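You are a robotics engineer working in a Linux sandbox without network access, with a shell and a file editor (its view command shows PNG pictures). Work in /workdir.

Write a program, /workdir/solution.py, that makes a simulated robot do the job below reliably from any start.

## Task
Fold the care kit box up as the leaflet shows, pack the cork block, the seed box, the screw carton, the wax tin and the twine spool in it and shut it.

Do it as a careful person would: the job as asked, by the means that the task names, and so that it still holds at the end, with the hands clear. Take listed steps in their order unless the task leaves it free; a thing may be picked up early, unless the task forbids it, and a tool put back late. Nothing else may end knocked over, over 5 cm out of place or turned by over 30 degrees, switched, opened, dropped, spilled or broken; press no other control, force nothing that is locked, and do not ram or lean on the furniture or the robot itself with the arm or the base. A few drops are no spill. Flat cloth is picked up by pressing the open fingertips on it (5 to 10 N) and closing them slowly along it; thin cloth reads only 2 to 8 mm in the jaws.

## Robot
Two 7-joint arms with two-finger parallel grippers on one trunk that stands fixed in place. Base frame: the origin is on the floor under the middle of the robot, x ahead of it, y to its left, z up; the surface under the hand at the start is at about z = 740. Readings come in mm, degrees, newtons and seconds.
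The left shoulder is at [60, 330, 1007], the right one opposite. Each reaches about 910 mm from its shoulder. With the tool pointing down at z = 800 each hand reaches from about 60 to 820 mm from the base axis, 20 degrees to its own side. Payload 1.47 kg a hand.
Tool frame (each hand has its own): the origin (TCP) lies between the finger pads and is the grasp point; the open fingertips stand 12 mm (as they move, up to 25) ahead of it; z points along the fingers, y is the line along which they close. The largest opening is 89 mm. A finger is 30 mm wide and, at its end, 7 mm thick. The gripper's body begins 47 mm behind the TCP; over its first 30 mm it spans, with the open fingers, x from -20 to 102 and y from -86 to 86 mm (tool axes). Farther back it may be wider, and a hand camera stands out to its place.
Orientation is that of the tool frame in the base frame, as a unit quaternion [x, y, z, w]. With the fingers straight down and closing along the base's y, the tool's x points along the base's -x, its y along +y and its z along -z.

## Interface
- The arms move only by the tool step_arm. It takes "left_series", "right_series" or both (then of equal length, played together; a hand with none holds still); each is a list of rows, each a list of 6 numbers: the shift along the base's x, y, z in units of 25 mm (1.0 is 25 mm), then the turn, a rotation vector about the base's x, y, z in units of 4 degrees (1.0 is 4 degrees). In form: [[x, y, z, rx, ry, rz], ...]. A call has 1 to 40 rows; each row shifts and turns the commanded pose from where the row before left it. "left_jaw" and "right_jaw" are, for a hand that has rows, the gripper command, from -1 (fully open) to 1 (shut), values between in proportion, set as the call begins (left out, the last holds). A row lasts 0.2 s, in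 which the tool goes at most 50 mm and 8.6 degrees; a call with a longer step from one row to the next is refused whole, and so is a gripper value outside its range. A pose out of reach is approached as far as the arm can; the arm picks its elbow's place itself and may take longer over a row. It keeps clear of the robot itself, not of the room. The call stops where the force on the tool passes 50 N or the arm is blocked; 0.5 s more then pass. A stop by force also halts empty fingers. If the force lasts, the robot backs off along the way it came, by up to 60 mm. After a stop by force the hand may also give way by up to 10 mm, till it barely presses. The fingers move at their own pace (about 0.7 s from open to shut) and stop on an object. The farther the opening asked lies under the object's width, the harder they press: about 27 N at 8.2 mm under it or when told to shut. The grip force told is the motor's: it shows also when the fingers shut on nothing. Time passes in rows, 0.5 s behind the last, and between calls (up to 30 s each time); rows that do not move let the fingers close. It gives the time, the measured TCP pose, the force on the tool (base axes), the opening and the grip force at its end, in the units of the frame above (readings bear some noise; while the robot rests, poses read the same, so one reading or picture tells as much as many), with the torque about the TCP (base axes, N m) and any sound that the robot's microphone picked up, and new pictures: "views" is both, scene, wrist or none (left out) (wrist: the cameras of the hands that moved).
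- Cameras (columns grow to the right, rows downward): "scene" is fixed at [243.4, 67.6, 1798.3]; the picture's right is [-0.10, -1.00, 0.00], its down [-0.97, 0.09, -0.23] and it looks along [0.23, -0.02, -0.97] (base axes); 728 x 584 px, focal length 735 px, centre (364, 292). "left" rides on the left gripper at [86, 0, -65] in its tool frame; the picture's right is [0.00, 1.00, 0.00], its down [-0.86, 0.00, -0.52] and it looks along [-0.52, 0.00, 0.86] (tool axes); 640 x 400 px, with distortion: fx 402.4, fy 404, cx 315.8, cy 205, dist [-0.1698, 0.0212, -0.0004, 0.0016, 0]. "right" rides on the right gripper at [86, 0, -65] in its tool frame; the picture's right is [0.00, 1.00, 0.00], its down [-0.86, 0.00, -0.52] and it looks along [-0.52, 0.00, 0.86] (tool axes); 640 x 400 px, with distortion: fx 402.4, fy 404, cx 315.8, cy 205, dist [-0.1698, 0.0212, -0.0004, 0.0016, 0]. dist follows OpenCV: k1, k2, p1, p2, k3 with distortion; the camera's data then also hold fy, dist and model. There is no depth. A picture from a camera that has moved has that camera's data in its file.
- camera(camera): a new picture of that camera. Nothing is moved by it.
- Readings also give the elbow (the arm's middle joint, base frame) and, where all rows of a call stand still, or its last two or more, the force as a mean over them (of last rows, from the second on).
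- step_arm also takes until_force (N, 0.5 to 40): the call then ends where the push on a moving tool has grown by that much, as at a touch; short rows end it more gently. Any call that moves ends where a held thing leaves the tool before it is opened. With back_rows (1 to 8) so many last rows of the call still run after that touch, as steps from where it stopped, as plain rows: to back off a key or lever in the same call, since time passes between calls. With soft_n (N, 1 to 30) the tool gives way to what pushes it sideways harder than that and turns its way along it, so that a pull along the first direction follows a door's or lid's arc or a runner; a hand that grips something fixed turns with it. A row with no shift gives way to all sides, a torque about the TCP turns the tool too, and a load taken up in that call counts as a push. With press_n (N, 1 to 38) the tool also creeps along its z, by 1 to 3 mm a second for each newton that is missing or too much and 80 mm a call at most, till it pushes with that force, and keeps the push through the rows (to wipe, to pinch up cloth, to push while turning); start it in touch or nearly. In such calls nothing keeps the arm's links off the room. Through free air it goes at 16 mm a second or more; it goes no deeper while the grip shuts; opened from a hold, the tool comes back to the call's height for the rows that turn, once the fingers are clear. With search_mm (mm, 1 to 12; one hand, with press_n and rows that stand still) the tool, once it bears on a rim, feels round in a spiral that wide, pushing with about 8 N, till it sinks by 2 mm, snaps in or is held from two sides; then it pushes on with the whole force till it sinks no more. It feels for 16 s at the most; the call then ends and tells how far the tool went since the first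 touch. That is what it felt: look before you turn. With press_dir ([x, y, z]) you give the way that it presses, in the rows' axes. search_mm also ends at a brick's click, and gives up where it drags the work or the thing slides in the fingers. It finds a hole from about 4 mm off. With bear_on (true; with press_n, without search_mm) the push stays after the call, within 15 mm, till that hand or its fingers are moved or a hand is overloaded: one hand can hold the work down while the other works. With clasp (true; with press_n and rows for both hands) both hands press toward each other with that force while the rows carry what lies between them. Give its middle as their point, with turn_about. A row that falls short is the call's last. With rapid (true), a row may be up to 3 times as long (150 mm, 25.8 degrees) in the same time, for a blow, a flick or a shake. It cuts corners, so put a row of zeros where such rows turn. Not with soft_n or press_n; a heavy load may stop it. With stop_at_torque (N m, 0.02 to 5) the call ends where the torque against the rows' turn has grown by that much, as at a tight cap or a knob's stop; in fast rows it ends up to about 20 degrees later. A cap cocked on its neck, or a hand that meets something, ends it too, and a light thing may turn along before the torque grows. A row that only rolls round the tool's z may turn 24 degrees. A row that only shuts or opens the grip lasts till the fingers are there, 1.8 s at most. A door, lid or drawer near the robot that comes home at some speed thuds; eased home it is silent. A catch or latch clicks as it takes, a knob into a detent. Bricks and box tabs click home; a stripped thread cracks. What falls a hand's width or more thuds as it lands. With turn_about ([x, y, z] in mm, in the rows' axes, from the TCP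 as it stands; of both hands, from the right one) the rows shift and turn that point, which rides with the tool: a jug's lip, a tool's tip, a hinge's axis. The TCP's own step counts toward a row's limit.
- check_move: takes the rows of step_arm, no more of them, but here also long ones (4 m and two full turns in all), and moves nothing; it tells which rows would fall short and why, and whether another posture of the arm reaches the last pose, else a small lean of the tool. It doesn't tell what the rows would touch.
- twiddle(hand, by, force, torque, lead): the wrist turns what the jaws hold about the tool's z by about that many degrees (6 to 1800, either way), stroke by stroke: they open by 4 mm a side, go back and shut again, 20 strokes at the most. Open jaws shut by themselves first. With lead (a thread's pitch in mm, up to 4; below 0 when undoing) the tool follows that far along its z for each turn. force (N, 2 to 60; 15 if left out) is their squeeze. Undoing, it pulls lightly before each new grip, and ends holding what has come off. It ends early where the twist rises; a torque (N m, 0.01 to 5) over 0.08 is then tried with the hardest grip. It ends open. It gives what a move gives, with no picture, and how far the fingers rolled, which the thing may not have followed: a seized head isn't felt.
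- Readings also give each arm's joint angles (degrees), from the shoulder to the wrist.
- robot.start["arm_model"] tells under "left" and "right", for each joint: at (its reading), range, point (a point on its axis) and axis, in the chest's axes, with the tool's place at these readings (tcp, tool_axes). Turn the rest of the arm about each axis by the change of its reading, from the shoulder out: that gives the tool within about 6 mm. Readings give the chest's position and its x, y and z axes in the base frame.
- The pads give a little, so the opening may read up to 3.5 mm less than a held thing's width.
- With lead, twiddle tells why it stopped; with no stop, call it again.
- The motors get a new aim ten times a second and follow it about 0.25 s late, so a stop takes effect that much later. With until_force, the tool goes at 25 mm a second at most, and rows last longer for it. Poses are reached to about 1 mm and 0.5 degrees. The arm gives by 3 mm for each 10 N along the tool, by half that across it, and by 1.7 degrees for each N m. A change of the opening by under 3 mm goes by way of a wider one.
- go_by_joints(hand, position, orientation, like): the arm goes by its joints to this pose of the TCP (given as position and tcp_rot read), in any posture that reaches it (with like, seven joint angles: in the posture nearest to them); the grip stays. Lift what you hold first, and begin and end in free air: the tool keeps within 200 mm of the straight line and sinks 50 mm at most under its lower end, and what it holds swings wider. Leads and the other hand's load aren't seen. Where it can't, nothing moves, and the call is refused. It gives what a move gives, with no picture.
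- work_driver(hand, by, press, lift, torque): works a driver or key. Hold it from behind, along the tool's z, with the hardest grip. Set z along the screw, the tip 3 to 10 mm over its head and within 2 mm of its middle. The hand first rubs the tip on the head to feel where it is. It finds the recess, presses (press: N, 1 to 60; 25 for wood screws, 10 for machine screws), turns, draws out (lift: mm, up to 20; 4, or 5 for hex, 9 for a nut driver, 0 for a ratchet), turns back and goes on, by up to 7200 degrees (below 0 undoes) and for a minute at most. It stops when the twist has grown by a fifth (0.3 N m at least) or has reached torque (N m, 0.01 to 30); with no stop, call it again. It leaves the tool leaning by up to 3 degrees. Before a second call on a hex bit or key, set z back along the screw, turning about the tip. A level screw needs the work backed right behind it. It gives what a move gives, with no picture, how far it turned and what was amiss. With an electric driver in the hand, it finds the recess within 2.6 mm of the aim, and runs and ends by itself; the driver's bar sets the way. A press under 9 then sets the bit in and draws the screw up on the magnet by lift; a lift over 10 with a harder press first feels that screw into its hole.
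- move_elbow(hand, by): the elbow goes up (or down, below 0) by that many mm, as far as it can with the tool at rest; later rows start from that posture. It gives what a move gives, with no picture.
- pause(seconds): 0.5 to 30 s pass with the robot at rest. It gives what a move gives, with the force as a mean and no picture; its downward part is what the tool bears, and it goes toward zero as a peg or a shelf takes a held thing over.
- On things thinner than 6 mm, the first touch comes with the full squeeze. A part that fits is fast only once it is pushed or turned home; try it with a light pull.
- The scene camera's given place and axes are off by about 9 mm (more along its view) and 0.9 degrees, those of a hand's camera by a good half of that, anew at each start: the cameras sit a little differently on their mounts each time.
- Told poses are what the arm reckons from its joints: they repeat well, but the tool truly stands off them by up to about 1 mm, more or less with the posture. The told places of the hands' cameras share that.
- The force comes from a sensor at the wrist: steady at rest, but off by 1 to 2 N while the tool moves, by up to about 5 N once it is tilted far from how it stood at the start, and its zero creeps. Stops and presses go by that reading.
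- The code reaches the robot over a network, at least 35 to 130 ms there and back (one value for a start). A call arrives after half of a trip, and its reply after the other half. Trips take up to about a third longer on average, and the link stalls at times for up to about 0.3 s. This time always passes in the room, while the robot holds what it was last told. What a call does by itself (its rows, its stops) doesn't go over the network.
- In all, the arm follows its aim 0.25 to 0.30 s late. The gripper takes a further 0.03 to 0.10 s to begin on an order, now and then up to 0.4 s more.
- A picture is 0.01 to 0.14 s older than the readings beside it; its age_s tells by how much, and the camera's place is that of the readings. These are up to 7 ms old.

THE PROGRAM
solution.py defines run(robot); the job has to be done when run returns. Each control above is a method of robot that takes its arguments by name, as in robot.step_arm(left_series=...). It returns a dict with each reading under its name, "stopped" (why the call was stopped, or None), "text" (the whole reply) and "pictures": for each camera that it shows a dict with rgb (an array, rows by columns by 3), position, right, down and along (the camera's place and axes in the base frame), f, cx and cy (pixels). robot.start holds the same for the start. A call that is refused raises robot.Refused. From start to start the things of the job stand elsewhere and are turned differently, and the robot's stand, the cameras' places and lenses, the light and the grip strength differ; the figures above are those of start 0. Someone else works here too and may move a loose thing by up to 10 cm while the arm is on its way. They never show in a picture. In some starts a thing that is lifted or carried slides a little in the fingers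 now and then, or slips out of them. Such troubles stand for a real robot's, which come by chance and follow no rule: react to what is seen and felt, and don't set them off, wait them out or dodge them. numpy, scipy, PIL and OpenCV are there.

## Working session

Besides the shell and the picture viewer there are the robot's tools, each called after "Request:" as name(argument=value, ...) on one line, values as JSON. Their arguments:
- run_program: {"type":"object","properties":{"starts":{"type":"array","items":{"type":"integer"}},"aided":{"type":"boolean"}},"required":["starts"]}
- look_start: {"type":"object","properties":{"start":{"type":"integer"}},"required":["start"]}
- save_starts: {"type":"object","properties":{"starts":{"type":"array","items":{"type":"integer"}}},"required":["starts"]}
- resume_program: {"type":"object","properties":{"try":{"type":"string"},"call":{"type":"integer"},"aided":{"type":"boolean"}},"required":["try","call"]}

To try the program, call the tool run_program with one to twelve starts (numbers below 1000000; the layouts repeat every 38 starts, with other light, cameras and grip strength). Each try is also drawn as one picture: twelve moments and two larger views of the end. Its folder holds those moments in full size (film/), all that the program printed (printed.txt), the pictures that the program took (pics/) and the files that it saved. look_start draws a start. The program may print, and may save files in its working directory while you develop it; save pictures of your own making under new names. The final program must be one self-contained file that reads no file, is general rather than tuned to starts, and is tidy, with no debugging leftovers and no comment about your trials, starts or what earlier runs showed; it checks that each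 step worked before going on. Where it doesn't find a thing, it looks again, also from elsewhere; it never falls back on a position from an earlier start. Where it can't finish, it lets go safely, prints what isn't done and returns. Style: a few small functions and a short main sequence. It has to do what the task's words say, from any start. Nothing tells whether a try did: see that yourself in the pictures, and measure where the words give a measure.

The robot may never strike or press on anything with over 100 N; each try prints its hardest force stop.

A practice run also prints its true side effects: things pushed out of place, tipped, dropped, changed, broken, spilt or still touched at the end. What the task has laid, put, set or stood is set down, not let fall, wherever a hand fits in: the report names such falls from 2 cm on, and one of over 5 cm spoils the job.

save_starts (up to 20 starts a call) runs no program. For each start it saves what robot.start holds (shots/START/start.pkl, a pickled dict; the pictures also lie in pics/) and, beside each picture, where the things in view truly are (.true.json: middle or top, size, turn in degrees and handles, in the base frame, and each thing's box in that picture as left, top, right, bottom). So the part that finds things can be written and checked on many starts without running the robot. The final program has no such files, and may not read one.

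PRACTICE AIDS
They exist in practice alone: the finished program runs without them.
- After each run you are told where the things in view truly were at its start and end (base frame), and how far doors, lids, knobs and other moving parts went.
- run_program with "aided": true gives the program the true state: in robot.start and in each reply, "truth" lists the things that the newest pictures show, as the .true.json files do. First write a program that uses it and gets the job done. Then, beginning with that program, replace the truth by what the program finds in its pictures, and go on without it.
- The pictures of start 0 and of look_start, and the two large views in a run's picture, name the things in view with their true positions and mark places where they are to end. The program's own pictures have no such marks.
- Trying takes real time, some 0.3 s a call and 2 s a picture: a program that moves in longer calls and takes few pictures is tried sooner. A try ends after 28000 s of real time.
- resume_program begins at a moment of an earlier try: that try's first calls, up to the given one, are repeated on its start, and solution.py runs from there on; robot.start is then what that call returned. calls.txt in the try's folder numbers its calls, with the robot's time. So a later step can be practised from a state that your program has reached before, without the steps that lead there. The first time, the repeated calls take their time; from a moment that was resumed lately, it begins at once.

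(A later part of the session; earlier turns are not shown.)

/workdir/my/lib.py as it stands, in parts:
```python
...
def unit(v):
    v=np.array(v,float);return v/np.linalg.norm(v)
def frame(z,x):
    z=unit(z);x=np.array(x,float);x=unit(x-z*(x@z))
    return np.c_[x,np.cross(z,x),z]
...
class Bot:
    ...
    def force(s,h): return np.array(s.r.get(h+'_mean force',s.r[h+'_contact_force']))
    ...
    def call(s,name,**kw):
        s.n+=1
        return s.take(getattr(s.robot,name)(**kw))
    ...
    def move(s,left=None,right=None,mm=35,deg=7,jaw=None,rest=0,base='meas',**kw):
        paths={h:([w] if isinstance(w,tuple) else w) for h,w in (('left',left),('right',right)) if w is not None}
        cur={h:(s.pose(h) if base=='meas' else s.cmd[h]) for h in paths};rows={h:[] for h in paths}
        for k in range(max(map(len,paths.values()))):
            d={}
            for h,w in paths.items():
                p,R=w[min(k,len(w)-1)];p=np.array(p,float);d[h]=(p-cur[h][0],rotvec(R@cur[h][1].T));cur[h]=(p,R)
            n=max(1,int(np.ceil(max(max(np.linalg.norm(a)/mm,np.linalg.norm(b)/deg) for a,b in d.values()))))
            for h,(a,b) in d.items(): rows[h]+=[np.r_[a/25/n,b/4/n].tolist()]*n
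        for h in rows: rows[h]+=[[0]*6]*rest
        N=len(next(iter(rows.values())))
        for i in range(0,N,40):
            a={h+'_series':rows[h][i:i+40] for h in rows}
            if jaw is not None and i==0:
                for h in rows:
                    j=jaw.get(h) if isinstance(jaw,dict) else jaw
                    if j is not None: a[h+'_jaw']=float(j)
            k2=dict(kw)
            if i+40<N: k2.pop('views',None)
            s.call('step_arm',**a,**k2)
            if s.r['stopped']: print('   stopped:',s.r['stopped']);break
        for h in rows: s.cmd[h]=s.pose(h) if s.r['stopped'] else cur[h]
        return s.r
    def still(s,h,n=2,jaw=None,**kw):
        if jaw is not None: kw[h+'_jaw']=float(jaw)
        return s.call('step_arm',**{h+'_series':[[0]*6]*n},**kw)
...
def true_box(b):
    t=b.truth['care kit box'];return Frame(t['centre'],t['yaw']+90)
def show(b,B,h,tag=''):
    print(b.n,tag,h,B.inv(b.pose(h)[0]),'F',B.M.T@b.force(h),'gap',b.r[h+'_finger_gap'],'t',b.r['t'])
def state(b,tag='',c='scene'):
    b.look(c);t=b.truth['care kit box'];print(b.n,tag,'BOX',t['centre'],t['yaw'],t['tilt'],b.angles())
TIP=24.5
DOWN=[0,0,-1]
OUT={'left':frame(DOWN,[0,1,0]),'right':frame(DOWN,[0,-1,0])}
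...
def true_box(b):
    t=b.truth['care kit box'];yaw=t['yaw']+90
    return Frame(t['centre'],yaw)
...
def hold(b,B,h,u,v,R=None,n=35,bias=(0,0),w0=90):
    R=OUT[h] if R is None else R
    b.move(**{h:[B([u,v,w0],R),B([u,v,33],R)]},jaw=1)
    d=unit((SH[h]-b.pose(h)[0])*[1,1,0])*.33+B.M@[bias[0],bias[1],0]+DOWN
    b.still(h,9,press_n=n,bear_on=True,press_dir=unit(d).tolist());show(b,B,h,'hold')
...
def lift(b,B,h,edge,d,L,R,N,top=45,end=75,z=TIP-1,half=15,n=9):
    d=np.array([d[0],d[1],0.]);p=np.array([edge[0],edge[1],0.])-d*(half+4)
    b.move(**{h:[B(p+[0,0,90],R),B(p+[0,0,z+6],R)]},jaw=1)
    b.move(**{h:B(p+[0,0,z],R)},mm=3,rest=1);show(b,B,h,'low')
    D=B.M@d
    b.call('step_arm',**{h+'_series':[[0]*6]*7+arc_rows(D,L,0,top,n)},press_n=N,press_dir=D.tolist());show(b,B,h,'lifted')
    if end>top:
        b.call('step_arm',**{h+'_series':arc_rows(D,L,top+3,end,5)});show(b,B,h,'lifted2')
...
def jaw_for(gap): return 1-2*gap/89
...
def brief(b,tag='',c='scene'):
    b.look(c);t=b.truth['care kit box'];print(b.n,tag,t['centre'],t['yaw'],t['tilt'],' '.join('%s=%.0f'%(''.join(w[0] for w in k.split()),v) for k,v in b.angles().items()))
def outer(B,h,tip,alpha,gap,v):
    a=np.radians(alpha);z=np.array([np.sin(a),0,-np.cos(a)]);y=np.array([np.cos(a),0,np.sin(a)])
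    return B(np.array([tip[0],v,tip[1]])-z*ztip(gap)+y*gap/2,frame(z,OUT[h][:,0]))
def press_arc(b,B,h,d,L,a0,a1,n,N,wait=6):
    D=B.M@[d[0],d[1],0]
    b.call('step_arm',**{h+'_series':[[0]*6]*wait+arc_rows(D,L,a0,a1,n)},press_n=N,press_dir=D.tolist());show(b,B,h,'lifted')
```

```bash
cd /workdir; for r in 011 012 013; do echo == $r; grep -h "side" runs/${r}_start4/printed.txt | cut -c1-200 | head -24; done
```

```text
== 011
31  BOX [482.0, -196.0, 741.0] -85.0 0 {'right side': 1.3}
== 012
9  BOX [479.0, -196.0, 741.0] -86.0 0 {'right side': 48.8}
11 released BOX [479.0, -196.0, 741.0] -86.0 0 {'right side': 20.0}
13  BOX [479.0, -196.0, 741.0] -86.0 0 {'right side': 87.0}
15 released BOX [479.0, -196.0, 741.0] -86.0 0 {'right side': 43.6}
17 105 BOX [479.0, -196.0, 741.0] -86.0 0 {'right side': 101.3}
20 released BOX [479.0, -197.0, 741.0] -86.0 0 {'right side': 60.1}
22 115 BOX [479.0, -197.0, 741.0] -86.0 0 {'right side': 111.9}
24 released BOX [479.0, -197.0, 741.0] -86.0 0 {'right side': 62.5}
26 125 BOX [479.0, -197.0, 741.0] -86.0 0 {'right side': 124.0}
28 released BOX [479.0, -197.0, 741.0] -86.0 0 {'right side': 67.1}
30 135 BOX [479.0, -197.0, 741.0] -86.0 0 {'right side': 135.0, 'right front ear': -1.4, 'right back ear': -1.4}
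32 released BOX [480.0, -197.0, 741.0] -86.0 0 {'right side': 72.8, 'right front ear': -1.4, 'right back ear': -1.4}
== 013
1  BOX [479.0, -196.0, 741.0] -86.0 0 {'right side': 43.6}
4 3 BOX [479.0, -196.0, 741.0] -86.0 0 {'right side': 134.1}
6 released BOX [479.0, -196.0, 741.0] -86.0 0 {'right side': 76.2}
9 10 BOX [479.0, -197.0, 741.0] -86.0 0 {'right side': 133.8}
11 released BOX [479.0, -197.0, 741.0] -86.0 0 {'right side': 79.4}
14 30 BOX [480.0, -197.0, 741.0] -86.0 0 {'right side': 134.0}
16 released BOX [480.0, -197.0, 741.0] -86.0 0 {'right side': 79.6}
18 30 s later BOX [480.0, -198.0, 741.0] -86.0 0 {'right side': 79.6}
20 150 BOX [480.0, -198.0, 741.0] -86.0 0 {'right side': 142.9, 'right back ear': -18.0, 'right front ear': -18.0}
22 released BOX [480.0, -198.0, 741.0] -86.0 0 {'right side': 82.2, 'right back ear': -4.9, 'right front ear': -4.9}
24 165 BOX [480.0, -198.0, 741.0] -86.0 0 {'right side': 151.6, 'right back ear': -43.3, 'right front ear': -43.4}
26 released BOX [480.0, -198.0, 741.0] -86.0 0 {'right side': 85.7, 'right back ear': -26.4, 'right front ear': -26.3}
28 178 BOX [480.0, -198.0, 741.0] -86.0 0 {'right side': 161.3, 'right back ear': -78.9, 'right front ear': -78.9}
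30 released BOX [480.0, -198.0, 741.0] -86.0 0 {'right side': 90.2, 'right back ear': -38.6, 'right front ear': -38.6}
```

```bash
cd /workdir; sed -n '/^def run/,$p' runs/013_start4/solution.py; cat runs/013_start4/printed.txt | cut -c1-150 | grep -v BOX
```

```text
def run(robot):
    b=Bot(robot);state(b);B=true_box(b);R=OUT['right']
    def P(th,w):
        a=np.radians(th)
        r=43.5 if th<=90 else (w-1.35)/np.sin(a)
        return B([0,-101.5-r*np.cos(a)-1.35*np.sin(a)-15,TIP+w],R)
    def Q(th,r=36):
        a=np.radians(th)
        return B([0,-101.5-r*np.cos(a)-1.35*np.sin(a)-15,TIP+1.35+r*np.sin(a)-1.35*np.cos(a)-1],R)
    for T in (3,10,30):
        b.move(right=[P(100,28),P(135,26)],mm=12,rest=1);b.call('pause',seconds=T);show(b,B,'right');state(b,T)
        b.move(right=P(50,28),mm=12,rest=2);state(b,'released')
    b.call('pause',seconds=30);state(b,'30 s later')
    for th in (150,165,178):
        b.move(right=[P(100,28),Q(135),Q(150),Q(th)],mm=10,rest=2);show(b,B,'right',th);state(b,th)
        b.move(right=[Q(135),P(100,28),P(50,28)],mm=12,rest=2);state(b,'released')
3  right [ -0.7 -94.1  50.4] F [ 0.2 -4.   1. ] gap 0.0 t 48.8
8  right [  0.3 -94.1  51.2] F [ 0.4 -3.3  0.8] gap 0.0 t 63.4
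13  right [  0.1 -94.6  51.2] F [ 0.2 -3.4  0.9] gap 0.0 t 98.1
19 150 right [  0.3 -91.3  47.1] F [ -2.  -10.4   8.2] gap 0.0 t 133.8
23 165 right [  0.3 -88.   43.6] F [ -9.9 -11.8  21.9] gap 0.0 t 138.9
27 178 right [  0.1 -84.6  37.9] F [-9.6 -9.2 24.4] gap 0.0 t 144.2
```

```bash
cd /workdir
cat >> my/lib.py <<'EOF'
def side(b,B,h,top=150):
    s=1 if h=='left' else -1;R=OUT[h]
    lift(b,B,h,(0,s*145),(0,-s),43.5,R,15)
    def P(th,w):
        a=np.radians(th)
        r=43.5 if th<=90 else (w-1.35)/np.sin(a)
        return B([0,s*(101.5+r*np.cos(a)+1.35*np.sin(a)+15),TIP+w],R)
    def Q(th,r=36):
        a=np.radians(th)
        return B([0,s*(101.5+r*np.cos(a)+1.35*np.sin(a)+15),TIP+1.35+r*np.sin(a)-1.35*np.cos(a)-1],R)
    b.move(**{h:[B([0,s*150,72],R),B([0,s*164,60],R),B([0,s*164,TIP+4],R)]},mm=20)
    b.move(**{h:[P(25,4),P(40,13),P(60,24),P(90,29),P(112,28),Q(135),Q(top)]},mm=9,rest=25);show(b,B,h,'over');brief(b,'',h)
    b.move(**{h:[Q(135),P(100,28),P(50,28)]},mm=20)
def ear(b,B,h,f,top=152,w=11,wait=12):
    s=1 if h=='left' else -1;R=OUT[h]
    def P(ph,r=38,off=0):
        a=np.radians(ph);d=np.array([f*np.cos(a),-s*np.sin(a)]);n=np.array([f*np.sin(a),s*np.cos(a)])
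        c=np.array([f*70.8,s*103])+d*r+n*(1.35+off)+[n[0]/max(abs(n[0]),.5)*9,n[1]/max(abs(n[1]),.5)*15]
        return [c[0],c[1],TIP+w]
    p=P(-5,off=18)
    b.move(**{h:[B([p[0],p[1],60],R),B(p,R)]},mm=25)
    b.move(**{h:[B(P(a),R) for a in np.linspace(0,top,11)]},mm=12,rest=wait);brief(b,'ear',h)
    p=P(78,off=3)
    b.move(**{h:[B(P(a),R) for a in np.linspace(top-18,95,3)]+[B(p,R),B([p[0],p[1],90],R)]},mm=25);brief(b,'ear off',h)
EOF
cat > my/e1.py <<'EOF'
def run(robot):
    b=Bot(robot);state(b);B=true_box(b);R=OUT['right'];L=OUT['left'];F=frame(DOWN,[1,0,0])
    b.move(right=B([0,-175,90],R),jaw=1)
    hold(b,B,'left',0,40,bias=(0,-.15))
    side(b,B,'right')
    b.move(right=B([0,-150,90],R),left=B([0,40,90],L))
    b.move(right=B([0,-50,90],R),left=B([0,165,90],L));brief(b);B=true_box(b)
    hold(b,B,'right',0,-50,bias=(0,.15))
    side(b,B,'left');brief(b);B=true_box(b)
    ear(b,B,'left',-1)
    b.move(left=B([100,140,90],L))
    ear(b,B,'left',1)
    b.move(right=B([0,-50,90],R));b.move(right=B([-100,-140,90],R),left=B([0,65,90],L));brief(b);B=true_box(b)
    hold(b,B,'left',20,70,bias=(-.15,0))
    ear(b,B,'right',-1)
    b.move(right=B([100,-140,90],R))
    ear(b,B,'right',1)
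    b.move(right=[B([0,-100,100],R),B([-183,-40,90],F)]);brief(b);B=true_box(b)
    lift(b,B,'right',(-164,-25),(1,0),90,F,10,top=45,end=0,n=12)
    P=lambda u,w:B([u-15,-25,w+TIP],F)
    b.move(right=[P(-118,66),P(-100,60),P(-84,42),P(-76,35)],mm=8,rest=4);show(b,B,'right');brief(b)
    O=lambda u,w,a=0,v=-70:outer(B,'right',(u,w),a,89,v)
    b.move(right=[P(-100,45),P(-125,75)],mm=20)
    b.move(right=[O(-128,80)],jaw=-1)
    b.move(right=[O(-128,4)],mm=12);brief(b)
    press_arc(b,B,'right',(1,0),43,11,50,9,14)
    b.move(right=[O(-92,30)],mm=6)
    b.move(right=[O(-76,30)],mm=6);show(b,B,'right');brief(b)
EOF
cat my/lib.py my/e1.py > solution.py
```

```text
(no output)
```

Request:
resume_program(try="runs/010_start4", call=8, aided=true)

```text
start 4: the program ran to its end; ended at 157 s after 68 calls; force stops 0; side effects: kit is still touched; kit front is still touched; kit inner is still touched; picture: runs/020_start4/film.png
truly, at the start (base frame, mm): care kit box middle [501.0, -241.0, 741.0], turned -85.0 degrees; cork block middle [542.0, 221.0, 763.0], turned -90.0 degrees; care kit box inside top [503.0, -241.0, 743.0], turned -85.0 degrees; seed box middle [634.0, 265.0, 762.0], turned -89.0 degrees; screw carton middle [628.0, 170.0, 765.0], turned -98.0 degrees; wax tin middle [454.0, 273.0, 763.0], turned -93.0 degrees; twine spool middle [450.0, 178.0, 767.0], turned -93.0 degrees; goods board middle [540.0, 222.0, 746.0], turned -93.0 degrees; care kit box left front ear middle [392.0, -128.0, 741.0], turned to -0.0 degrees (shut 90.0, open 0.0); care kit box front wall middle [406.0, -250.0, 741.0], turned to -0.0 degrees (shut 90.0, open 0.0); care kit box left side middle [490.0, -118.0, 741.0], turned to 0.0 degrees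 (shut 90.0, open 0.0); care kit box wall top middle [381.0, -252.0, 741.0], turned to -0.0 degrees (shut 90.0, open 0.0); care kit box inner wall middle [357.0, -254.0, 741.0], turned to -0.0 degrees (shut 90.0, open 0.0); care kit box left back ear middle [584.0, -109.0, 741.0], turned to 0.0 degrees (shut 90.0, open 0.0); care kit box back wall middle [597.0, -232.0, 741.0], turned to -0.0 degrees (shut 90.0, open 0.0); care kit box right front ear middle [415.0, -372.0, 741.0], turned to -0.0 degrees (shut 90.0, open 0.0)
truly, at the end (base frame, mm): care kit box middle [483.0, -194.0, 741.0], turned -84.0 degrees; cork block middle [542.0, 221.0, 763.0], turned -90.0 degrees; care kit box inside top [484.0, -194.0, 743.0], turned -84.0 degrees; seed box middle [634.0, 265.0, 762.0], turned -89.0 degrees; screw carton middle [628.0, 170.0, 765.0], turned -98.0 degrees; twine spool middle [450.0, 178.0, 767.0], turned -93.0 degrees; care kit box left side middle [472.0, -90.0, 763.0], turned to 81.6 degrees (shut 90.0, open 0.0); care kit box right front ear middle [422.0, -278.0, 767.0], turned to 93.8 degrees (shut 90.0, open 0.0); care kit box right side middle [493.0, -298.0, 763.0], turned to 81.5 degrees (shut 90.0, open 0.0); care kit box left back ear middle [548.0, -107.0, 766.0], turned to 83.4 degrees (shut 90.0, open 0.0); care kit box inner wall middle [429.0, -199.0, 801.0], turned to -0.1 degrees (shut 90.0, open 0.0); care kit box wall top middle [410.0, -201.0, 787.0], turned to 56.6 degrees (shut 90.0, open 0.0); care kit box front wall middle [408.0, -201.0, 763.0], turned to 87.3 degrees (shut 90.0, open 0.0); care kit box left front ear middle [406.0, -123.0, 767.0], turned to 93.8 degrees (shut 90.0, open 0.0); care kit box right back ear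 middle [564.0, -267.0, 766.0], turned to 82.9 degrees (shut 90.0, open 0.0); care kit box back wall middle [578.0, -185.0, 741.0], turned to 0.2 degrees (shut 90.0, open 0.0)
truly, parts that move: care kit box left front ear turns from 90 (shut) to 0 (open) degrees: -0 at the start, -26.6 to 148.9 on the way, 93.8 at the end; care kit box front wall turns from 90 (shut) to 0 (open) degrees: -0 at the start, -0 to 87.3 on the way, 87.3 at the end; care kit box left side turns from 90 (shut) to 0 (open) degrees: 0 at the start, 0 to 145.6 on the way, 81.6 at the end; care kit box wall top turns from 90 (shut) to 0 (open) degrees: -0 at the start, -0 to 124.7 on the way, 56.6 at the end; care kit box inner wall turns from 90 (shut) to 0 (open) degrees: -0 at the start, -0.1 to 9.8 on the way, -0.1 at the end; care kit box left back ear turns from 90 (shut) to 0 (open) degrees: 0 at the start, -26.5 to 149.8 on the way, 83.4 at the end; care kit box back wall turns from 90 (shut) to 0 (open) degrees: -0 at the start, -0 to 0.3 on the way, 0.2 at the end; care kit box right front ear turns from 90 (shut) to 0 (open) degrees: -0 at the start, -22.9 to 150.5 on the way, 93.8 at the end
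1  BOX [478.0, -195.0, 741.0] -86.0 0 {}
4 hold left [-0.6 39.9 27. ] F [-4.5  8.1 25.5] gap 0.0 t 28.9
6 low right [   0.6 -164.2   24.1] F [-0.3 -0.2  2.6] gap 0.0 t 32.3
7 lifted right [   0.6 -147.6   55.3] F [-0.5 -9.9  3.5] gap 0.0 t 36.1
8 lifted2 right [   1.1 -125.4   65.4] F [ 0.2 -4.4  2.9] gap 0.0 t 37.8
10 over right [  0.3 -89.3  47.3] F [-3.2 -7.6  7. ] gap 0.0 t 47.8
11  [479.0, -196.0, 741.0] -86.0 0 rs=144 rfe=-23 rbe=-23
15  [477.0, -195.0, 741.0] -86.0 0 rs=83 rfe=-9 rbe=-9
17 hold right [ -1.6 -49.3  26.3] F [-5.9 -4.3 28.7] gap 0.0 t 57.3
19 low left [  0.4 163.8  24.6] F [0.  0.5 2.3] gap 0.0 t 59.9
20 lifted left [  1.7 147.8  55. ] F [-2.3 12.   5.5] gap 0.0 t 63.8
21 lifted2 left [  1.6 124.4  68. ] F [-0.8  4.6  6.7] gap 0.0 t 65.4
23 over left [ 1.5 90.  46. ] F [-2.8 10.1  6.8] gap 0.0 t 75.4
24  [479.0, -195.0, 741.0] -86.0 0 ls=146 rs=83 lfe=-27 lbe=-26 rfe=-9 rbe=-9
26  [479.0, -195.0, 741.0] -86.0 0 ls=84 rs=83 lfe=-11 lbe=-11 rfe=-9 rbe=-9
29 ear [479.0, -195.0, 741.0] -86.0 0 ls=82 rs=83 lfe=149 lbe=-11 rfe=-9 rbe=-9
31 ear off [479.0, -194.0, 741.0] -86.0 0 ls=82 rs=83 lfe=83 lbe=-11 rfe=-9 rbe=-9
35 ear [479.0, -194.0, 741.0] -86.0 0 ls=82 rs=83 lfe=83 lbe=150 rfe=-9 rbe=-9
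37 ear off [479.0, -194.0, 741.0] -86.0 0 ls=81 rs=83 lfe=83 lbe=84 rfe=-9 rbe=-9
40  [479.0, -194.0, 741.0] -86.0 0 ls=81 rs=83 lfe=83 lbe=84 rfe=-9 rbe=-9
42 hold left [18.1 71.4 27.1] F [ 0.9  1.6 22.7] gap 0.0 t 107.6
45 ear [479.0, -194.0, 741.0] -86.0 0 ls=81 rs=81 lfe=83 lbe=84 rfe=150 rbe=-9
47 ear off [479.0, -194.0, 741.0] -86.0 0 ls=81 rs=81 lfe=83 lbe=84 rfe=84 rbe=-9
51 ear [479.0, -194.0, 741.0] -86.0 0 ls=81 rs=82 lfe=83 lbe=83 rfe=84 rbe=149
53 ear off [478.0, -194.0, 741.0] -86.0 0 ls=81 rs=81 lfe=83 lbe=83 rfe=84 rbe=83
55  [478.0, -194.0, 741.0] -86.0 0 ls=81 rs=81 lfe=83 lbe=83 rfe=84 rbe=83
57 low right [-183.6  -25.3   23.8] F [ 0.4 -0.   0.2] gap 0.0 t 135.7
58 lifted right [-152.5  -26.1   86.3] F [-4.2 -0.7  1.3] gap 0.0 t 140.1
59  right [-89.9 -24.6  60.7] F [-3.2  0.3  3. ] gap 0.0 t 143.9
60  [480.0, -195.0, 741.0] -86.0 0 fw=24 ls=82 wt=125 rs=82 lfe=108 iw=10 lbe=83 rfe=108 rbe=83
64  [479.0, -195.0, 741.0] -86.0 0 fw=9 ls=82 wt=71 rs=82 lfe=83 iw=2 lbe=83 rfe=84 rbe=83
65 lifted right [-55.  -71.   40.1] F [-10.9  -4.1   5.4] gap 89.3 t 154.6
67  right [-27.  -67.1  39.9] F [-6.3 -0.6  4.2] gap 89.3 t 156.8
68  [483.0, -194.0, 741.0] -84.0 0 fw=87 ls=82 wt=57 rs=82 lfe=94 lbe=83 rfe=94 rbe=83
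```

```bash
cd /workdir; tail -1 runs/020_start4/calls.txt; cat > my/e1.py <<'EOF'
def run(robot):
    b=Bot(robot);brief(b);B=true_box(b);R=OUT['right'];L=OUT['left'];F=frame(DOWN,[1,0,0])
    b.move(right=outer(B,'right',(-77,8),0,89,-70),mm=8);show(b,B,'right');brief(b)
    b.still('right',6,press_n=20,bear_on=True,press_dir=unit([-.15,-.05,-1]).tolist());show(b,B,'right');brief(b)
    b.move(left=[B([20,70,110],L)]);brief(b);B=true_box(b)
    g=36;O=lambda u,w,v=72:outer(B,'left',(u,w),0,g,v)
    b.move(left=[O(-81,100,100),O(-81,75)],jaw=jaw_for(g))
    for w in (52,44,36,28,20):
        b.move(left=O(-81,w),mm=5,rest=1);show(b,B,'left');brief(b,'','left')
        if b.force('left')[2]>25: return
    for g in (28,20,12,4):
        b.move(left=outer(B,'left',(-77,18),0,max(g,9),72),jaw=jaw_for(g),rest=3);show(b,B,'left');brief(b,'','left')
    show(b,B,'right')
    b.still('left',4,jaw=jaw_for(30));b.move(left=B([-65,72,100],L));V=frame([0,-.6,-.8],[0,1,0]);b.move(left=B([-50,150,100],V));brief(b,'','left')
EOF
cat my/lib.py my/e1.py > solution.py
```

```text
76 156.9 s camera
```

Request:
resume_program(try="runs/020_start4", call=76, aided=true)

```text
start 4: the program ran to its end; ended at 183 s after 30 calls; force stops 0; side effects: kit is still touched; kit front is still touched; picture: runs/021_start4/film.png
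truly, at the start (base frame, mm): care kit box middle [501.0, -241.0, 741.0], turned -85.0 degrees; cork block middle [542.0, 221.0, 763.0], turned -90.0 degrees; care kit box inside top [503.0, -241.0, 743.0], turned -85.0 degrees; seed box middle [634.0, 265.0, 762.0], turned -89.0 degrees; screw carton middle [628.0, 170.0, 765.0], turned -98.0 degrees; wax tin middle [454.0, 273.0, 763.0], turned -93.0 degrees; twine spool middle [450.0, 178.0, 767.0], turned -93.0 degrees; goods board middle [540.0, 222.0, 746.0], turned -93.0 degrees; care kit box left front ear middle [392.0, -128.0, 741.0], turned to -0.0 degrees (shut 90.0, open 0.0); care kit box front wall middle [406.0, -250.0, 741.0], turned to -0.0 degrees (shut 90.0, open 0.0); care kit box left side middle [490.0, -118.0, 741.0], turned to 0.0 degrees (shut 90.0, open 0.0); care kit box wall top middle [381.0, -252.0, 741.0], turned to -0.0 degrees (shut 90.0, open 0.0); care kit box inner wall middle [357.0, -254.0, 741.0], turned to -0.0 degrees (shut 90.0, open 0.0); care kit box left back ear middle [584.0, -109.0, 741.0], turned to 0.0 degrees (shut 90.0, open 0.0); care kit box back wall middle [597.0, -232.0, 741.0], turned to -0.0 degrees (shut 90.0, open 0.0); care kit box right front ear middle [415.0, -372.0, 741.0], turned to -0.0 degrees (shut 90.0, open 0.0)
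truly, at the end (base frame, mm): care kit box middle [481.0, -191.0, 741.0], turned -77.0 degrees; cork block middle [542.0, 221.0, 763.0], turned -90.0 degrees; care kit box inside top [482.0, -190.0, 743.0], turned -77.0 degrees; seed box middle [634.0, 265.0, 762.0], turned -89.0 degrees; screw carton middle [628.0, 170.0, 765.0], turned -98.0 degrees; wax tin middle [454.0, 273.0, 763.0], turned -93.0 degrees; care kit box right front ear middle [428.0, -281.0, 765.0], turned to 88.8 degrees (shut 90.0, open 0.0); care kit box right side middle [503.0, -292.0, 763.0], turned to 85.0 degrees (shut 90.0, open 0.0); care kit box inner wall middle [431.0, -202.0, 786.0], turned to 33.4 degrees (shut 90.0, open 0.0); care kit box front wall middle [406.0, -207.0, 763.0], turned to 84.7 degrees (shut 90.0, open 0.0); care kit box wall top middle [407.0, -207.0, 786.0], turned to 66.2 degrees (shut 90.0, open 0.0); care kit box left side middle [458.0, -90.0, 763.0], turned to 85.8 degrees (shut 90.0, open 0.0); care kit box right back ear middle [570.0, -252.0, 765.0], turned to 82.7 degrees (shut 90.0, open 0.0); care kit box left front ear middle [395.0, -132.0, 765.0], turned to 88.9 degrees (shut 90.0, open 0.0); care kit box back wall middle [574.0, -170.0, 741.0], turned to 0.0 degrees (shut 90.0, open 0.0); care kit box left back ear middle [535.0, -98.0, 765.0], turned to 83.2 degrees (shut 90.0, open 0.0)
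truly, parts that move: care kit box left front ear turns from 90 (shut) to 0 (open) degrees: -0 at the start, -26.6 to 148.9 on the way, 88.9 at the end; care kit box front wall turns from 90 (shut) to 0 (open) degrees: -0 at the start, -0 to 88.5 on the way, 84.7 at the end; care kit box left side turns from 90 (shut) to 0 (open) degrees: 0 at the start, 0 to 145.6 on the way, 85.8 at the end; care kit box wall top turns from 90 (shut) to 0 (open) degrees: -0 at the start, -0 to 124.7 on the way, 66.2 at the end; care kit box inner wall turns from 90 (shut) to 0 (open) degrees: -0 at the start, -0.6 to 62.6 on the way, 33.4 at the end; care kit box left back ear turns from 90 (shut) to 0 (open) degrees: 0 at the start, -26.5 to 149.8 on the way, 83.2 at the end; care kit box back wall turns from 90 (shut) to 0 (open) degrees: -0 at the start, -0 to 0.3 on the way, 0 at the end; care kit box right front ear turns from 90 (shut) to 0 (open) degrees: -0 at the start, -22.9 to 150.5 on the way, 88.8 at the end
0] -84.0 0 ls=82 rfe=94 rs=82 lbe=83 wt=57 fw=87 lfe=94 rbe=83
2  right [-32.7 -67.   28.1] F [-14.9   5.9  24. ] gap 89.3 t 158.3
3  [483.0, -194.0, 741.0] -84.0 0 ls=82 rfe=94 rs=81 lbe=83 iw=-1 wt=57 fw=88 lfe=94 rbe=83
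4  right [-32.2 -67.2  28. ] F [-14.3   5.9  22.4] gap 89.3 t 160.2
5  [483.0, -194.0, 741.0] -84.0 0 ls=82 rfe=94 rs=81 lbe=83 iw=-1 wt=57 fw=88 lfe=94 rbe=83
7  [485.0, -191.0, 741.0] -79.0 0 ls=82 rfe=90 rs=82 lbe=83 iw=6 wt=65 fw=83 lfe=90 rbe=83
9  left [-63.3  71.6  76.8] F [ 0.6 -0.4  1.9] gap 36.0 t 165.4
10  [486.0, -191.0, 741.0] -79.0 0 ls=87 rfe=89 rs=87 lbe=83 iw=5 wt=84 fw=82 lfe=89 rbe=83
11  left [-62.6  71.8  68.4] F [ 1.  -0.1  2.9] gap 36.0 t 166.7
12  [486.0, -191.0, 741.0] -79.0 0 ls=90 rfe=89 rs=90 lbe=83 iw=6 wt=95 fw=82 lfe=89 rbe=83
13  left [-62.   71.6  65. ] F [ 0.2  2.2 10.1] gap 36.8 t 168.1
14  [486.0, -191.0, 741.0] -79.0 0 ls=90 rfe=89 rs=90 lbe=83 iw=13 wt=94 fw=82 lfe=89 rbe=83
   ! stopped in row 3 (right hand): the held thing left the tool; the commanded pose is now the measured one
   stopped: stopped in row 3 (right hand): the held thing left the tool; the commanded pose is now the measured one
15  left [-62.   71.5  63.7] F [-0.3  0.2  3.7] gap 36.0 t 169.3
16  [486.0, -191.0, 741.0] -79.0 0 ls=90 rfe=89 rs=90 lbe=83 iw=18 wt=92 fw=83 lfe=89 rbe=83
17  left [-61.7  71.8  45.4] F [ 1.  -0.4  4.9] gap 36.5 t 171.1
18  [486.0, -191.0, 741.0] -79.0 0 ls=90 rfe=89 rs=90 lbe=83 iw=40 wt=98 fw=88 lfe=90 rbe=83
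19  left [-62.3  71.5  41.9] F [ 1.7 -1.1  4.7] gap 28.4 t 172.6
20  [485.0, -192.0, 741.0] -79.0 0 ls=90 rfe=89 rs=90 lbe=83 iw=48 wt=98 fw=88 lfe=90 rbe=83
   ! stopped in row 4 (left hand): the held thing left the tool; the commanded pose is now the measured one
   stopped: stopped in row 4 (left hand): the held thing left the tool; the commanded pose is now the measured one
21  left [-67.4  73.5  40.4] F [ 2.8 -3.   1.7] gap 21.5 t 174.7
22  [483.0, -191.0, 741.0] -79.0 0 ls=90 rfe=89 rs=90 lbe=83 iw=60 wt=98 fw=88 lfe=90 rbe=83
23  left [-69.1  73.1  41.8] F [ 4.9 -2.9 -2.7] gap 21.2 t 176.2
24  [482.0, -191.0, 742.0] -78.0 0 ls=90 rfe=89 rs=90 lbe=83 iw=62 wt=96 fw=88 lfe=90 rbe=83
25  left [-70.7  73.   42.3] F [ 6.2 -1.2 -3.3] gap 21.2 t 177.8
26  [481.0, -191.0, 743.0] -78.0 1 ls=90 rfe=89 rs=90 lbe=83 iw=63 wt=96 fw=88 lfe=90 rbe=83
26  right [-36.9 -70.2  12.1] F [-1.4  0.7 13.8] gap 90.5 t 177.8
30  [481.0, -191.0, 741.0] -77.0 0 ls=86 rfe=89 rs=85 lbe=83 iw=33 wt=66 fw=85 lfe=89 rbe=83
```

```bash
cd /workdir
python3 - <<'EOF'
s=open('/workdir/my/lib.py').read()
old="""            s.call('step_arm',**a,**k2)
            if s.r['stopped']: print('   stopped:',s.r['stopped']);break
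"""
new="""            s.call('step_arm',**a,**k2)
            if s.r['stopped'] and 'left the tool' in s.r['stopped']:
                return s.move(**{h:cur[h] for h in rows},mm=mm,deg=deg,rest=rest,**kw)
            if s.r['stopped']: print('   stopped:',s.r['stopped']);break
"""
assert old in s
open('/workdir/my/lib.py','w').write(s.replace(old,new))
EOF
cat > my/e1.py <<'EOF'
def run(robot):
    b=Bot(robot);brief(b);B=true_box(b);R=OUT['right'];L=OUT['left'];F=frame(DOWN,[1,0,0])
    O=lambda u,w,v=-54:outer(B,'right',(u,w),0,64,v)
    b.move(right=outer(B,'right',(-142,20),0,89,-54));b.move(right=outer(B,'right',(-129,12),0,64,-54),jaw=jaw_for(64))
    b.move(right=O(-125,2));brief(b)
    press_arc(b,B,'right',(1,0),43,11,50,9,10);brief(b)
    b.move(right=[O(-92,30),O(-78,26)],mm=6);show(b,B,'right');brief(b)
    b.move(right=O(-79,12),mm=8);show(b,B,'right');brief(b)
    b.move(right=O(-79,3),mm=8);show(b,B,'right');brief(b)
    b.still('right',6,press_n=20,bear_on=True,press_dir=unit([-.25,-.05,-1]).tolist());show(b,B,'right');brief(b)
    b.move(left=[B([20,75,110],L)]);brief(b);B=true_box(b)
    g=38;O=lambda u,w,v=77:outer(B,'left',(u,w),0,g,v)
    b.move(left=[O(-82,100,100),O(-82,75)],jaw=jaw_for(g))
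    for w in (40,25,14,5):
        b.move(left=O(-82,w),mm=5,rest=1);show(b,B,'left');brief(b,'','left')
        if b.force('left')[2]>25: return
    for g in (30,22,14,4):
        b.move(left=outer(B,'left',(-77,5),0,max(g,12),77),jaw=jaw_for(g),rest=3);show(b,B,'left');brief(b,'','left')
    show(b,B,'right')
    b.still('left',4,jaw=jaw_for(30));b.move(left=B([-65,72,100],L));V=frame([0,-.6,-.8],[0,1,0]);b.move(left=B([-50,150,100],V));brief(b,'','left')
EOF
cat my/lib.py my/e1.py > solution.py; sed -n 70,74p runs/020_start4/calls.txt
```

```text
70 148.9 s step_arm
71 150.9 s step_arm
72 151.0 s camera
73 154.6 s step_arm
74 155.6 s step_arm
```

Request:
resume_program(try="runs/020_start4", call=72, aided=true)

```text
start 4: the program ran to its end; ended at 172 s after 22 calls; force stops 0; side effects: kit is still touched; kit front is still touched; kit roll is still touched; kit inner is still touched; picture: runs/022_start4/film.png
truly, at the start (base frame, mm): care kit box middle [501.0, -241.0, 741.0], turned -85.0 degrees; cork block middle [542.0, 221.0, 763.0], turned -90.0 degrees; care kit box inside top [503.0, -241.0, 743.0], turned -85.0 degrees; seed box middle [634.0, 265.0, 762.0], turned -89.0 degrees; screw carton middle [628.0, 170.0, 765.0], turned -98.0 degrees; wax tin middle [454.0, 273.0, 763.0], turned -93.0 degrees; twine spool middle [450.0, 178.0, 767.0], turned -93.0 degrees; goods board middle [540.0, 222.0, 746.0], turned -93.0 degrees; care kit box left front ear middle [392.0, -128.0, 741.0], turned to -0.0 degrees (shut 90.0, open 0.0); care kit box front wall middle [406.0, -250.0, 741.0], turned to -0.0 degrees (shut 90.0, open 0.0); care kit box left side middle [490.0, -118.0, 741.0], turned to 0.0 degrees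 (shut 90.0, open 0.0); care kit box wall top middle [381.0, -252.0, 741.0], turned to -0.0 degrees (shut 90.0, open 0.0); care kit box inner wall middle [357.0, -254.0, 741.0], turned to -0.0 degrees (shut 90.0, open 0.0); care kit box left back ear middle [584.0, -109.0, 741.0], turned to 0.0 degrees (shut 90.0, open 0.0); care kit box back wall middle [597.0, -232.0, 741.0], turned to -0.0 degrees (shut 90.0, open 0.0); care kit box right front ear middle [415.0, -372.0, 741.0], turned to -0.0 degrees (shut 90.0, open 0.0)
truly, at the end (base frame, mm): care kit box middle [490.0, -193.0, 741.0], turned -85.0 degrees; cork block middle [542.0, 221.0, 763.0], turned -90.0 degrees; seed box middle [634.0, 265.0, 762.0], turned -89.0 degrees; screw carton middle [628.0, 170.0, 765.0], turned -98.0 degrees; wax tin middle [454.0, 273.0, 763.0], turned -93.0 degrees; twine spool middle [450.0, 178.0, 767.0], turned -93.0 degrees; care kit box right front ear middle [427.0, -274.0, 763.0], turned to 90.5 degrees (shut 90.0, open 0.0); care kit box left front ear middle [413.0, -126.0, 763.0], turned to 90.1 degrees (shut 90.0, open 0.0); care kit box inner wall middle [432.0, -199.0, 784.0], turned to 13.0 degrees (shut 90.0, open 0.0); care kit box front wall middle [410.0, -201.0, 762.0], turned to 73.5 degrees (shut 90.0, open 0.0); care kit box wall top middle [408.0, -201.0, 783.0], turned to 94.9 degrees (shut 90.0, open 0.0); care kit box right side middle [499.0, -294.0, 763.0], turned to 90.2 degrees (shut 90.0, open 0.0); care kit box left side middle [481.0, -92.0, 763.0], turned to 90.2 degrees (shut 90.0, open 0.0); care kit box right back ear middle [571.0, -263.0, 763.0], turned to 82.8 degrees (shut 90.0, open 0.0); care kit box left back ear middle [556.0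, -110.0, 763.0], turned to 83.3 degrees (shut 90.0, open 0.0); care kit box back wall middle [585.0, -185.0, 741.0], turned to 0.0 degrees (shut 90.0, open 0.0)
truly, parts that move: care kit box left front ear turns from 90 (shut) to 0 (open) degrees: -0 at the start, -26.6 to 148.9 on the way, 90.1 at the end; care kit box front wall turns from 90 (shut) to 0 (open) degrees: -0 at the start, -0 to 86.7 on the way, 73.5 at the end; care kit box left side turns from 90 (shut) to 0 (open) degrees: 0 at the start, 0 to 145.6 on the way, 90.2 at the end; care kit box wall top turns from 90 (shut) to 0 (open) degrees: -0 at the start, -0 to 124.7 on the way, 94.9 at the end; care kit box inner wall turns from 90 (shut) to 0 (open) degrees: -0 at the start, -0.1 to 13 on the way, 13 at the end; care kit box left back ear turns from 90 (shut) to 0 (open) degrees: 0 at the start, -26.5 to 149.8 on the way, 83.3 at the end; care kit box back wall turns from 90 (shut) to 0 (open) degrees: -0 at the start, -0 to 0.3 on the way, 0 at the end; care kit box right front ear turns from 90 (shut) to 0 (open) degrees: -0 at the start, -22.9 to 150.5 on the way, 90.5 at the end
1  [479.0, -195.0, 741.0] -86.0 0 rfe=84 ls=82 lbe=83 fw=9 wt=71 iw=2 lfe=83 rs=82 rbe=83
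5  [479.0, -195.0, 741.0] -86.0 0 rfe=84 ls=82 lbe=83 fw=9 wt=71 iw=2 lfe=83 rs=82 rbe=83
6 lifted right [-72.5 -54.4  44.1] F [-8.3 -1.1  2.2] gap 64.7 t 157.8
7  [480.0, -195.0, 741.0] -86.0 0 rfe=84 ls=82 lbe=83 fw=43 wt=70 iw=2 lfe=83 rs=82 rbe=83
8  right [-43.5 -53.9  47.5] F [-5.   0.3  3. ] gap 65.2 t 159.7
9  [480.0, -195.0, 741.0] -85.0 0 rfe=93 ls=81 lbe=83 fw=87 wt=58 lfe=93 rs=81 rbe=83
10  right [-45.6 -53.8  31.3] F [-3.  -0.4  3.3] gap 65.2 t 161.1
11  [480.0, -195.0, 741.0] -85.0 0 rfe=89 ls=81 lbe=83 fw=84 wt=57 lfe=89 rs=81 rbe=83
12  right [-44.5 -53.5  28.5] F [-4.2  0.7 15.6] gap 67.9 t 162.2
13  [480.0, -195.0, 741.0] -85.0 0 rfe=89 ls=81 lbe=83 fw=83 wt=60 lfe=89 rs=81 rbe=83
14  right [-44.8 -53.4  27.1] F [-5.7  0.2 21.3] gap 69.6 t 164.1
15  [480.0, -195.0, 741.0] -85.0 0 rfe=88 ls=81 lbe=83 fw=82 wt=62 iw=1 lfe=88 rs=81 rbe=83
17  [490.0, -193.0, 741.0] -85.0 0 rfe=87 ls=81 lbe=83 fw=74 wt=77 iw=2 lfe=87 rs=81 rbe=83
19  left [-59.5  76.5  69.9] F [2.6 1.4 8.9] gap 38.9 t 170.1
20  [490.0, -193.0, 741.0] -85.0 0 rfe=90 ls=90 lbe=83 fw=73 wt=97 iw=9 lfe=90 rs=90 rbe=83
21  left [-60.1  76.1  68.5] F [-4.3 17.  42.1] gap 42.0 t 172.0
22  [490.0, -193.0, 741.0] -85.0 0 rfe=90 ls=90 lbe=83 fw=74 wt=95 iw=13 lfe=90 rs=90 rbe=83
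```

```bash
cd /workdir
cat > my/e1.py <<'EOF'
def run(robot):
    b=Bot(robot);brief(b);B=true_box(b);R=OUT['right'];L=OUT['left'];F=frame(DOWN,[1,0,0])
    O=lambda u,w,v=-54:B([u-7,v,w+TIP],R)
    b.move(right=outer(B,'right',(-130,75),0,89,-54));b.move(right=O(-140,75),jaw=1)
    b.move(right=[O(-136,20),O(-130,1.5)]);brief(b)
    press_arc(b,B,'right',(1,0),43,11,50,9,10,wait=8);brief(b)
    b.move(right=[O(-92,34),O(-74,37)],mm=6);show(b,B,'right');brief(b)
    for w in (33,29,25,20):
        b.move(right=O(-74,w),mm=4);show(b,B,'right');brief(b)
        if b.force('right')[2]>20: break
EOF
cat my/lib.py my/e1.py > solution.py
```

```text
(no output)
```

Request:
resume_program(try="runs/020_start4", call=72, aided=true)

```text
start 4: the program ran to its end; ended at 162 s after 11 calls; force stops 0; side effects: kit is still touched; kit front is still touched; kit roll is still touched; kit inner is still touched; picture: runs/023_start4/film.png
truly, at the start (base frame, mm): care kit box middle [501.0, -241.0, 741.0], turned -85.0 degrees; cork block middle [542.0, 221.0, 763.0], turned -90.0 degrees; care kit box inside top [503.0, -241.0, 743.0], turned -85.0 degrees; seed box middle [634.0, 265.0, 762.0], turned -89.0 degrees; screw carton middle [628.0, 170.0, 765.0], turned -98.0 degrees; wax tin middle [454.0, 273.0, 763.0], turned -93.0 degrees; twine spool middle [450.0, 178.0, 767.0], turned -93.0 degrees; goods board middle [540.0, 222.0, 746.0], turned -93.0 degrees; care kit box left front ear middle [392.0, -128.0, 741.0], turned to -0.0 degrees (shut 90.0, open 0.0); care kit box front wall middle [406.0, -250.0, 741.0], turned to -0.0 degrees (shut 90.0, open 0.0); care kit box left side middle [490.0, -118.0, 741.0], turned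 to 0.0 degrees (shut 90.0, open 0.0); care kit box wall top middle [381.0, -252.0, 741.0], turned to -0.0 degrees (shut 90.0, open 0.0); care kit box inner wall middle [357.0, -254.0, 741.0], turned to -0.0 degrees (shut 90.0, open 0.0); care kit box left back ear middle [584.0, -109.0, 741.0], turned to 0.0 degrees (shut 90.0, open 0.0); care kit box back wall middle [597.0, -232.0, 741.0], turned to -0.0 degrees (shut 90.0, open 0.0); care kit box right front ear middle [415.0, -372.0, 741.0], turned to -0.0 degrees (shut 90.0, open 0.0)
truly, at the end (base frame, mm): care kit box middle [483.0, -193.0, 741.0], turned -84.0 degrees; cork block middle [542.0, 221.0, 763.0], turned -90.0 degrees; care kit box inside top [484.0, -193.0, 743.0], turned -84.0 degrees; seed box middle [634.0, 265.0, 762.0], turned -89.0 degrees; screw carton middle [628.0, 170.0, 765.0], turned -98.0 degrees; twine spool middle [450.0, 178.0, 767.0], turned -93.0 degrees; care kit box left side middle [472.0, -89.0, 763.0], turned to 82.4 degrees (shut 90.0, open 0.0); care kit box right front ear middle [423.0, -277.0, 767.0], turned to 96.7 degrees (shut 90.0, open 0.0); care kit box left back ear middle [547.0, -106.0, 766.0], turned to 83.4 degrees (shut 90.0, open 0.0); care kit box wall top middle [408.0, -201.0, 785.0], turned to 75.9 degrees (shut 90.0, open 0.0); care kit box inner wall middle [429.0, -199.0, 796.0], turned to -6.8 degrees (shut 90.0, open 0.0); care kit box front wall middle [407.0, -201.0, 763.0], turned to 84.0 degrees (shut 90.0, open 0.0); care kit box left front ear middle [407.0, -123.0, 766.0], turned to 96.1 degrees (shut 90.0, open 0.0); care kit box right side middle [493.0, -297.0, 763.0], turned to 82.0 degrees (shut 90.0, open 0.0); care kit box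 back wall middle [578.0, -183.0, 742.0], turned to 0.2 degrees (shut 90.0, open 0.0); care kit box right back ear middle [564.0, -266.0, 766.0], turned to 82.9 degrees (shut 90.0, open 0.0)
truly, parts that move: care kit box left front ear turns from 90 (shut) to 0 (open) degrees: -0 at the start, -0 to 96.1 on the way, 96.1 at the end; care kit box front wall turns from 90 (shut) to 0 (open) degrees: -0 at the start, -0 to 84 on the way, 84 at the end; care kit box left side turns from 90 (shut) to 0 (open) degrees: 0 at the start, 0 to 82.4 on the way, 82.4 at the end; care kit box wall top turns from 90 (shut) to 0 (open) degrees: -0 at the start, -0 to 104.1 on the way, 75.9 at the end; care kit box inner wall turns from 90 (shut) to 0 (open) degrees: -0 at the start, -6.8 to 4.3 on the way, -6.8 at the end; care kit box left back ear turns from 90 (shut) to 0 (open) degrees: 0 at the start, 0 to 83.4 on the way, 83.4 at the end; care kit box back wall turns from 90 (shut) to 0 (open) degrees: -0 at the start, -0 to 0.3 on the way, 0.2 at the end; care kit box right front ear turns from 90 (shut) to 0 (open) degrees: -0 at the start, -0 to 96.7 on the way, 96.7 at the end
1  [479.0, -195.0, 741.0] -86.0 0 rfe=84 ls=82 lbe=83 fw=9 wt=71 iw=2 lfe=83 rs=82 rbe=83
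5  [479.0, -195.0, 741.0] -86.0 0 rfe=84 ls=82 lbe=83 wt=91 iw=4 lfe=83 rs=82 rbe=83
6 lifted right [-114.8  -54.4   49.6] F [-7.8 -0.4  2. ] gap 0.0 t 158.7
7  [480.0, -195.0, 741.0] -85.0 0 rfe=84 ls=82 lbe=83 fw=36 wt=104 iw=2 lfe=83 rs=82 rbe=83
8  right [-83.2 -54.7  64.4] F [-15.6  -2.3  11.8] gap 0.0 t 161.0
9  [481.0, -194.0, 741.0] -85.0 0 rfe=94 ls=82 lbe=83 fw=82 wt=75 iw=-3 lfe=94 rs=82 rbe=83
10  right [-79.9 -54.7  63.9] F [-22.7  -5.6  28.4] gap 0.0 t 162.1
11  [483.0, -193.0, 741.0] -84.0 0 rfe=97 ls=82 lbe=83 fw=84 wt=76 iw=-7 lfe=96 rs=82 rbe=83
```

```bash
cd /workdir
cat > my/e1.py <<'EOF'
def run(robot):
    b=Bot(robot);brief(b);B=true_box(b);R=OUT['right'];L=OUT['left'];F=frame(DOWN,[1,0,0])
    b.move(left=B([20,70,50],L));hold(b,B,'left',48,72,bias=(-.15,0),w0=50);brief(b);B=true_box(b)
    O=lambda u,w,v=-54:outer(B,'right',(u,w),0,64,v)
    b.move(right=outer(B,'right',(-142,20),0,89,-54));b.move(right=outer(B,'right',(-129,12),0,64,-54),jaw=jaw_for(64))
    b.move(right=O(-125,2));brief(b)
    press_arc(b,B,'right',(1,0),43,11,50,9,10);brief(b)
    b.move(right=[O(-92,30),O(-77,26)],mm=6);show(b,B,'right');brief(b)
    b.move(right=O(-78,12),mm=8);show(b,B,'right');brief(b)
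    b.move(right=O(-78,3),mm=8);show(b,B,'right');brief(b)
    b.still('right',6,press_n=20,bear_on=True,press_dir=unit([-.25,-.05,-1]).tolist());show(b,B,'right');brief(b)
    b.move(left=[B([48,75,110],L)]);brief(b);B=true_box(b)
    g=38;O=lambda u,w,v=77:outer(B,'left',(u,w),0,g,v)
    b.move(left=[O(-82,100,100),O(-82,75)],jaw=jaw_for(g))
    for w in (40,25,14,5):
        b.move(left=O(-82,w),mm=5,rest=1);show(b,B,'left');brief(b,'','left')
        if b.force('left')[2]>25: return
    for g in (30,22,14,4):
        b.move(left=outer(B,'left',(-77,5),0,max(g,12),77),jaw=jaw_for(g),rest=3);show(b,B,'left');brief(b,'','left')
    show(b,B,'right')
    b.still('left',4,jaw=jaw_for(30));b.move(left=B([-65,72,100],L));V=frame([0,-.6,-.8],[0,1,0]);b.move(left=B([-50,150,100],V));brief(b,'','left')
EOF
cat my/lib.py my/e1.py > solution.py
```

```text
(no output)
```

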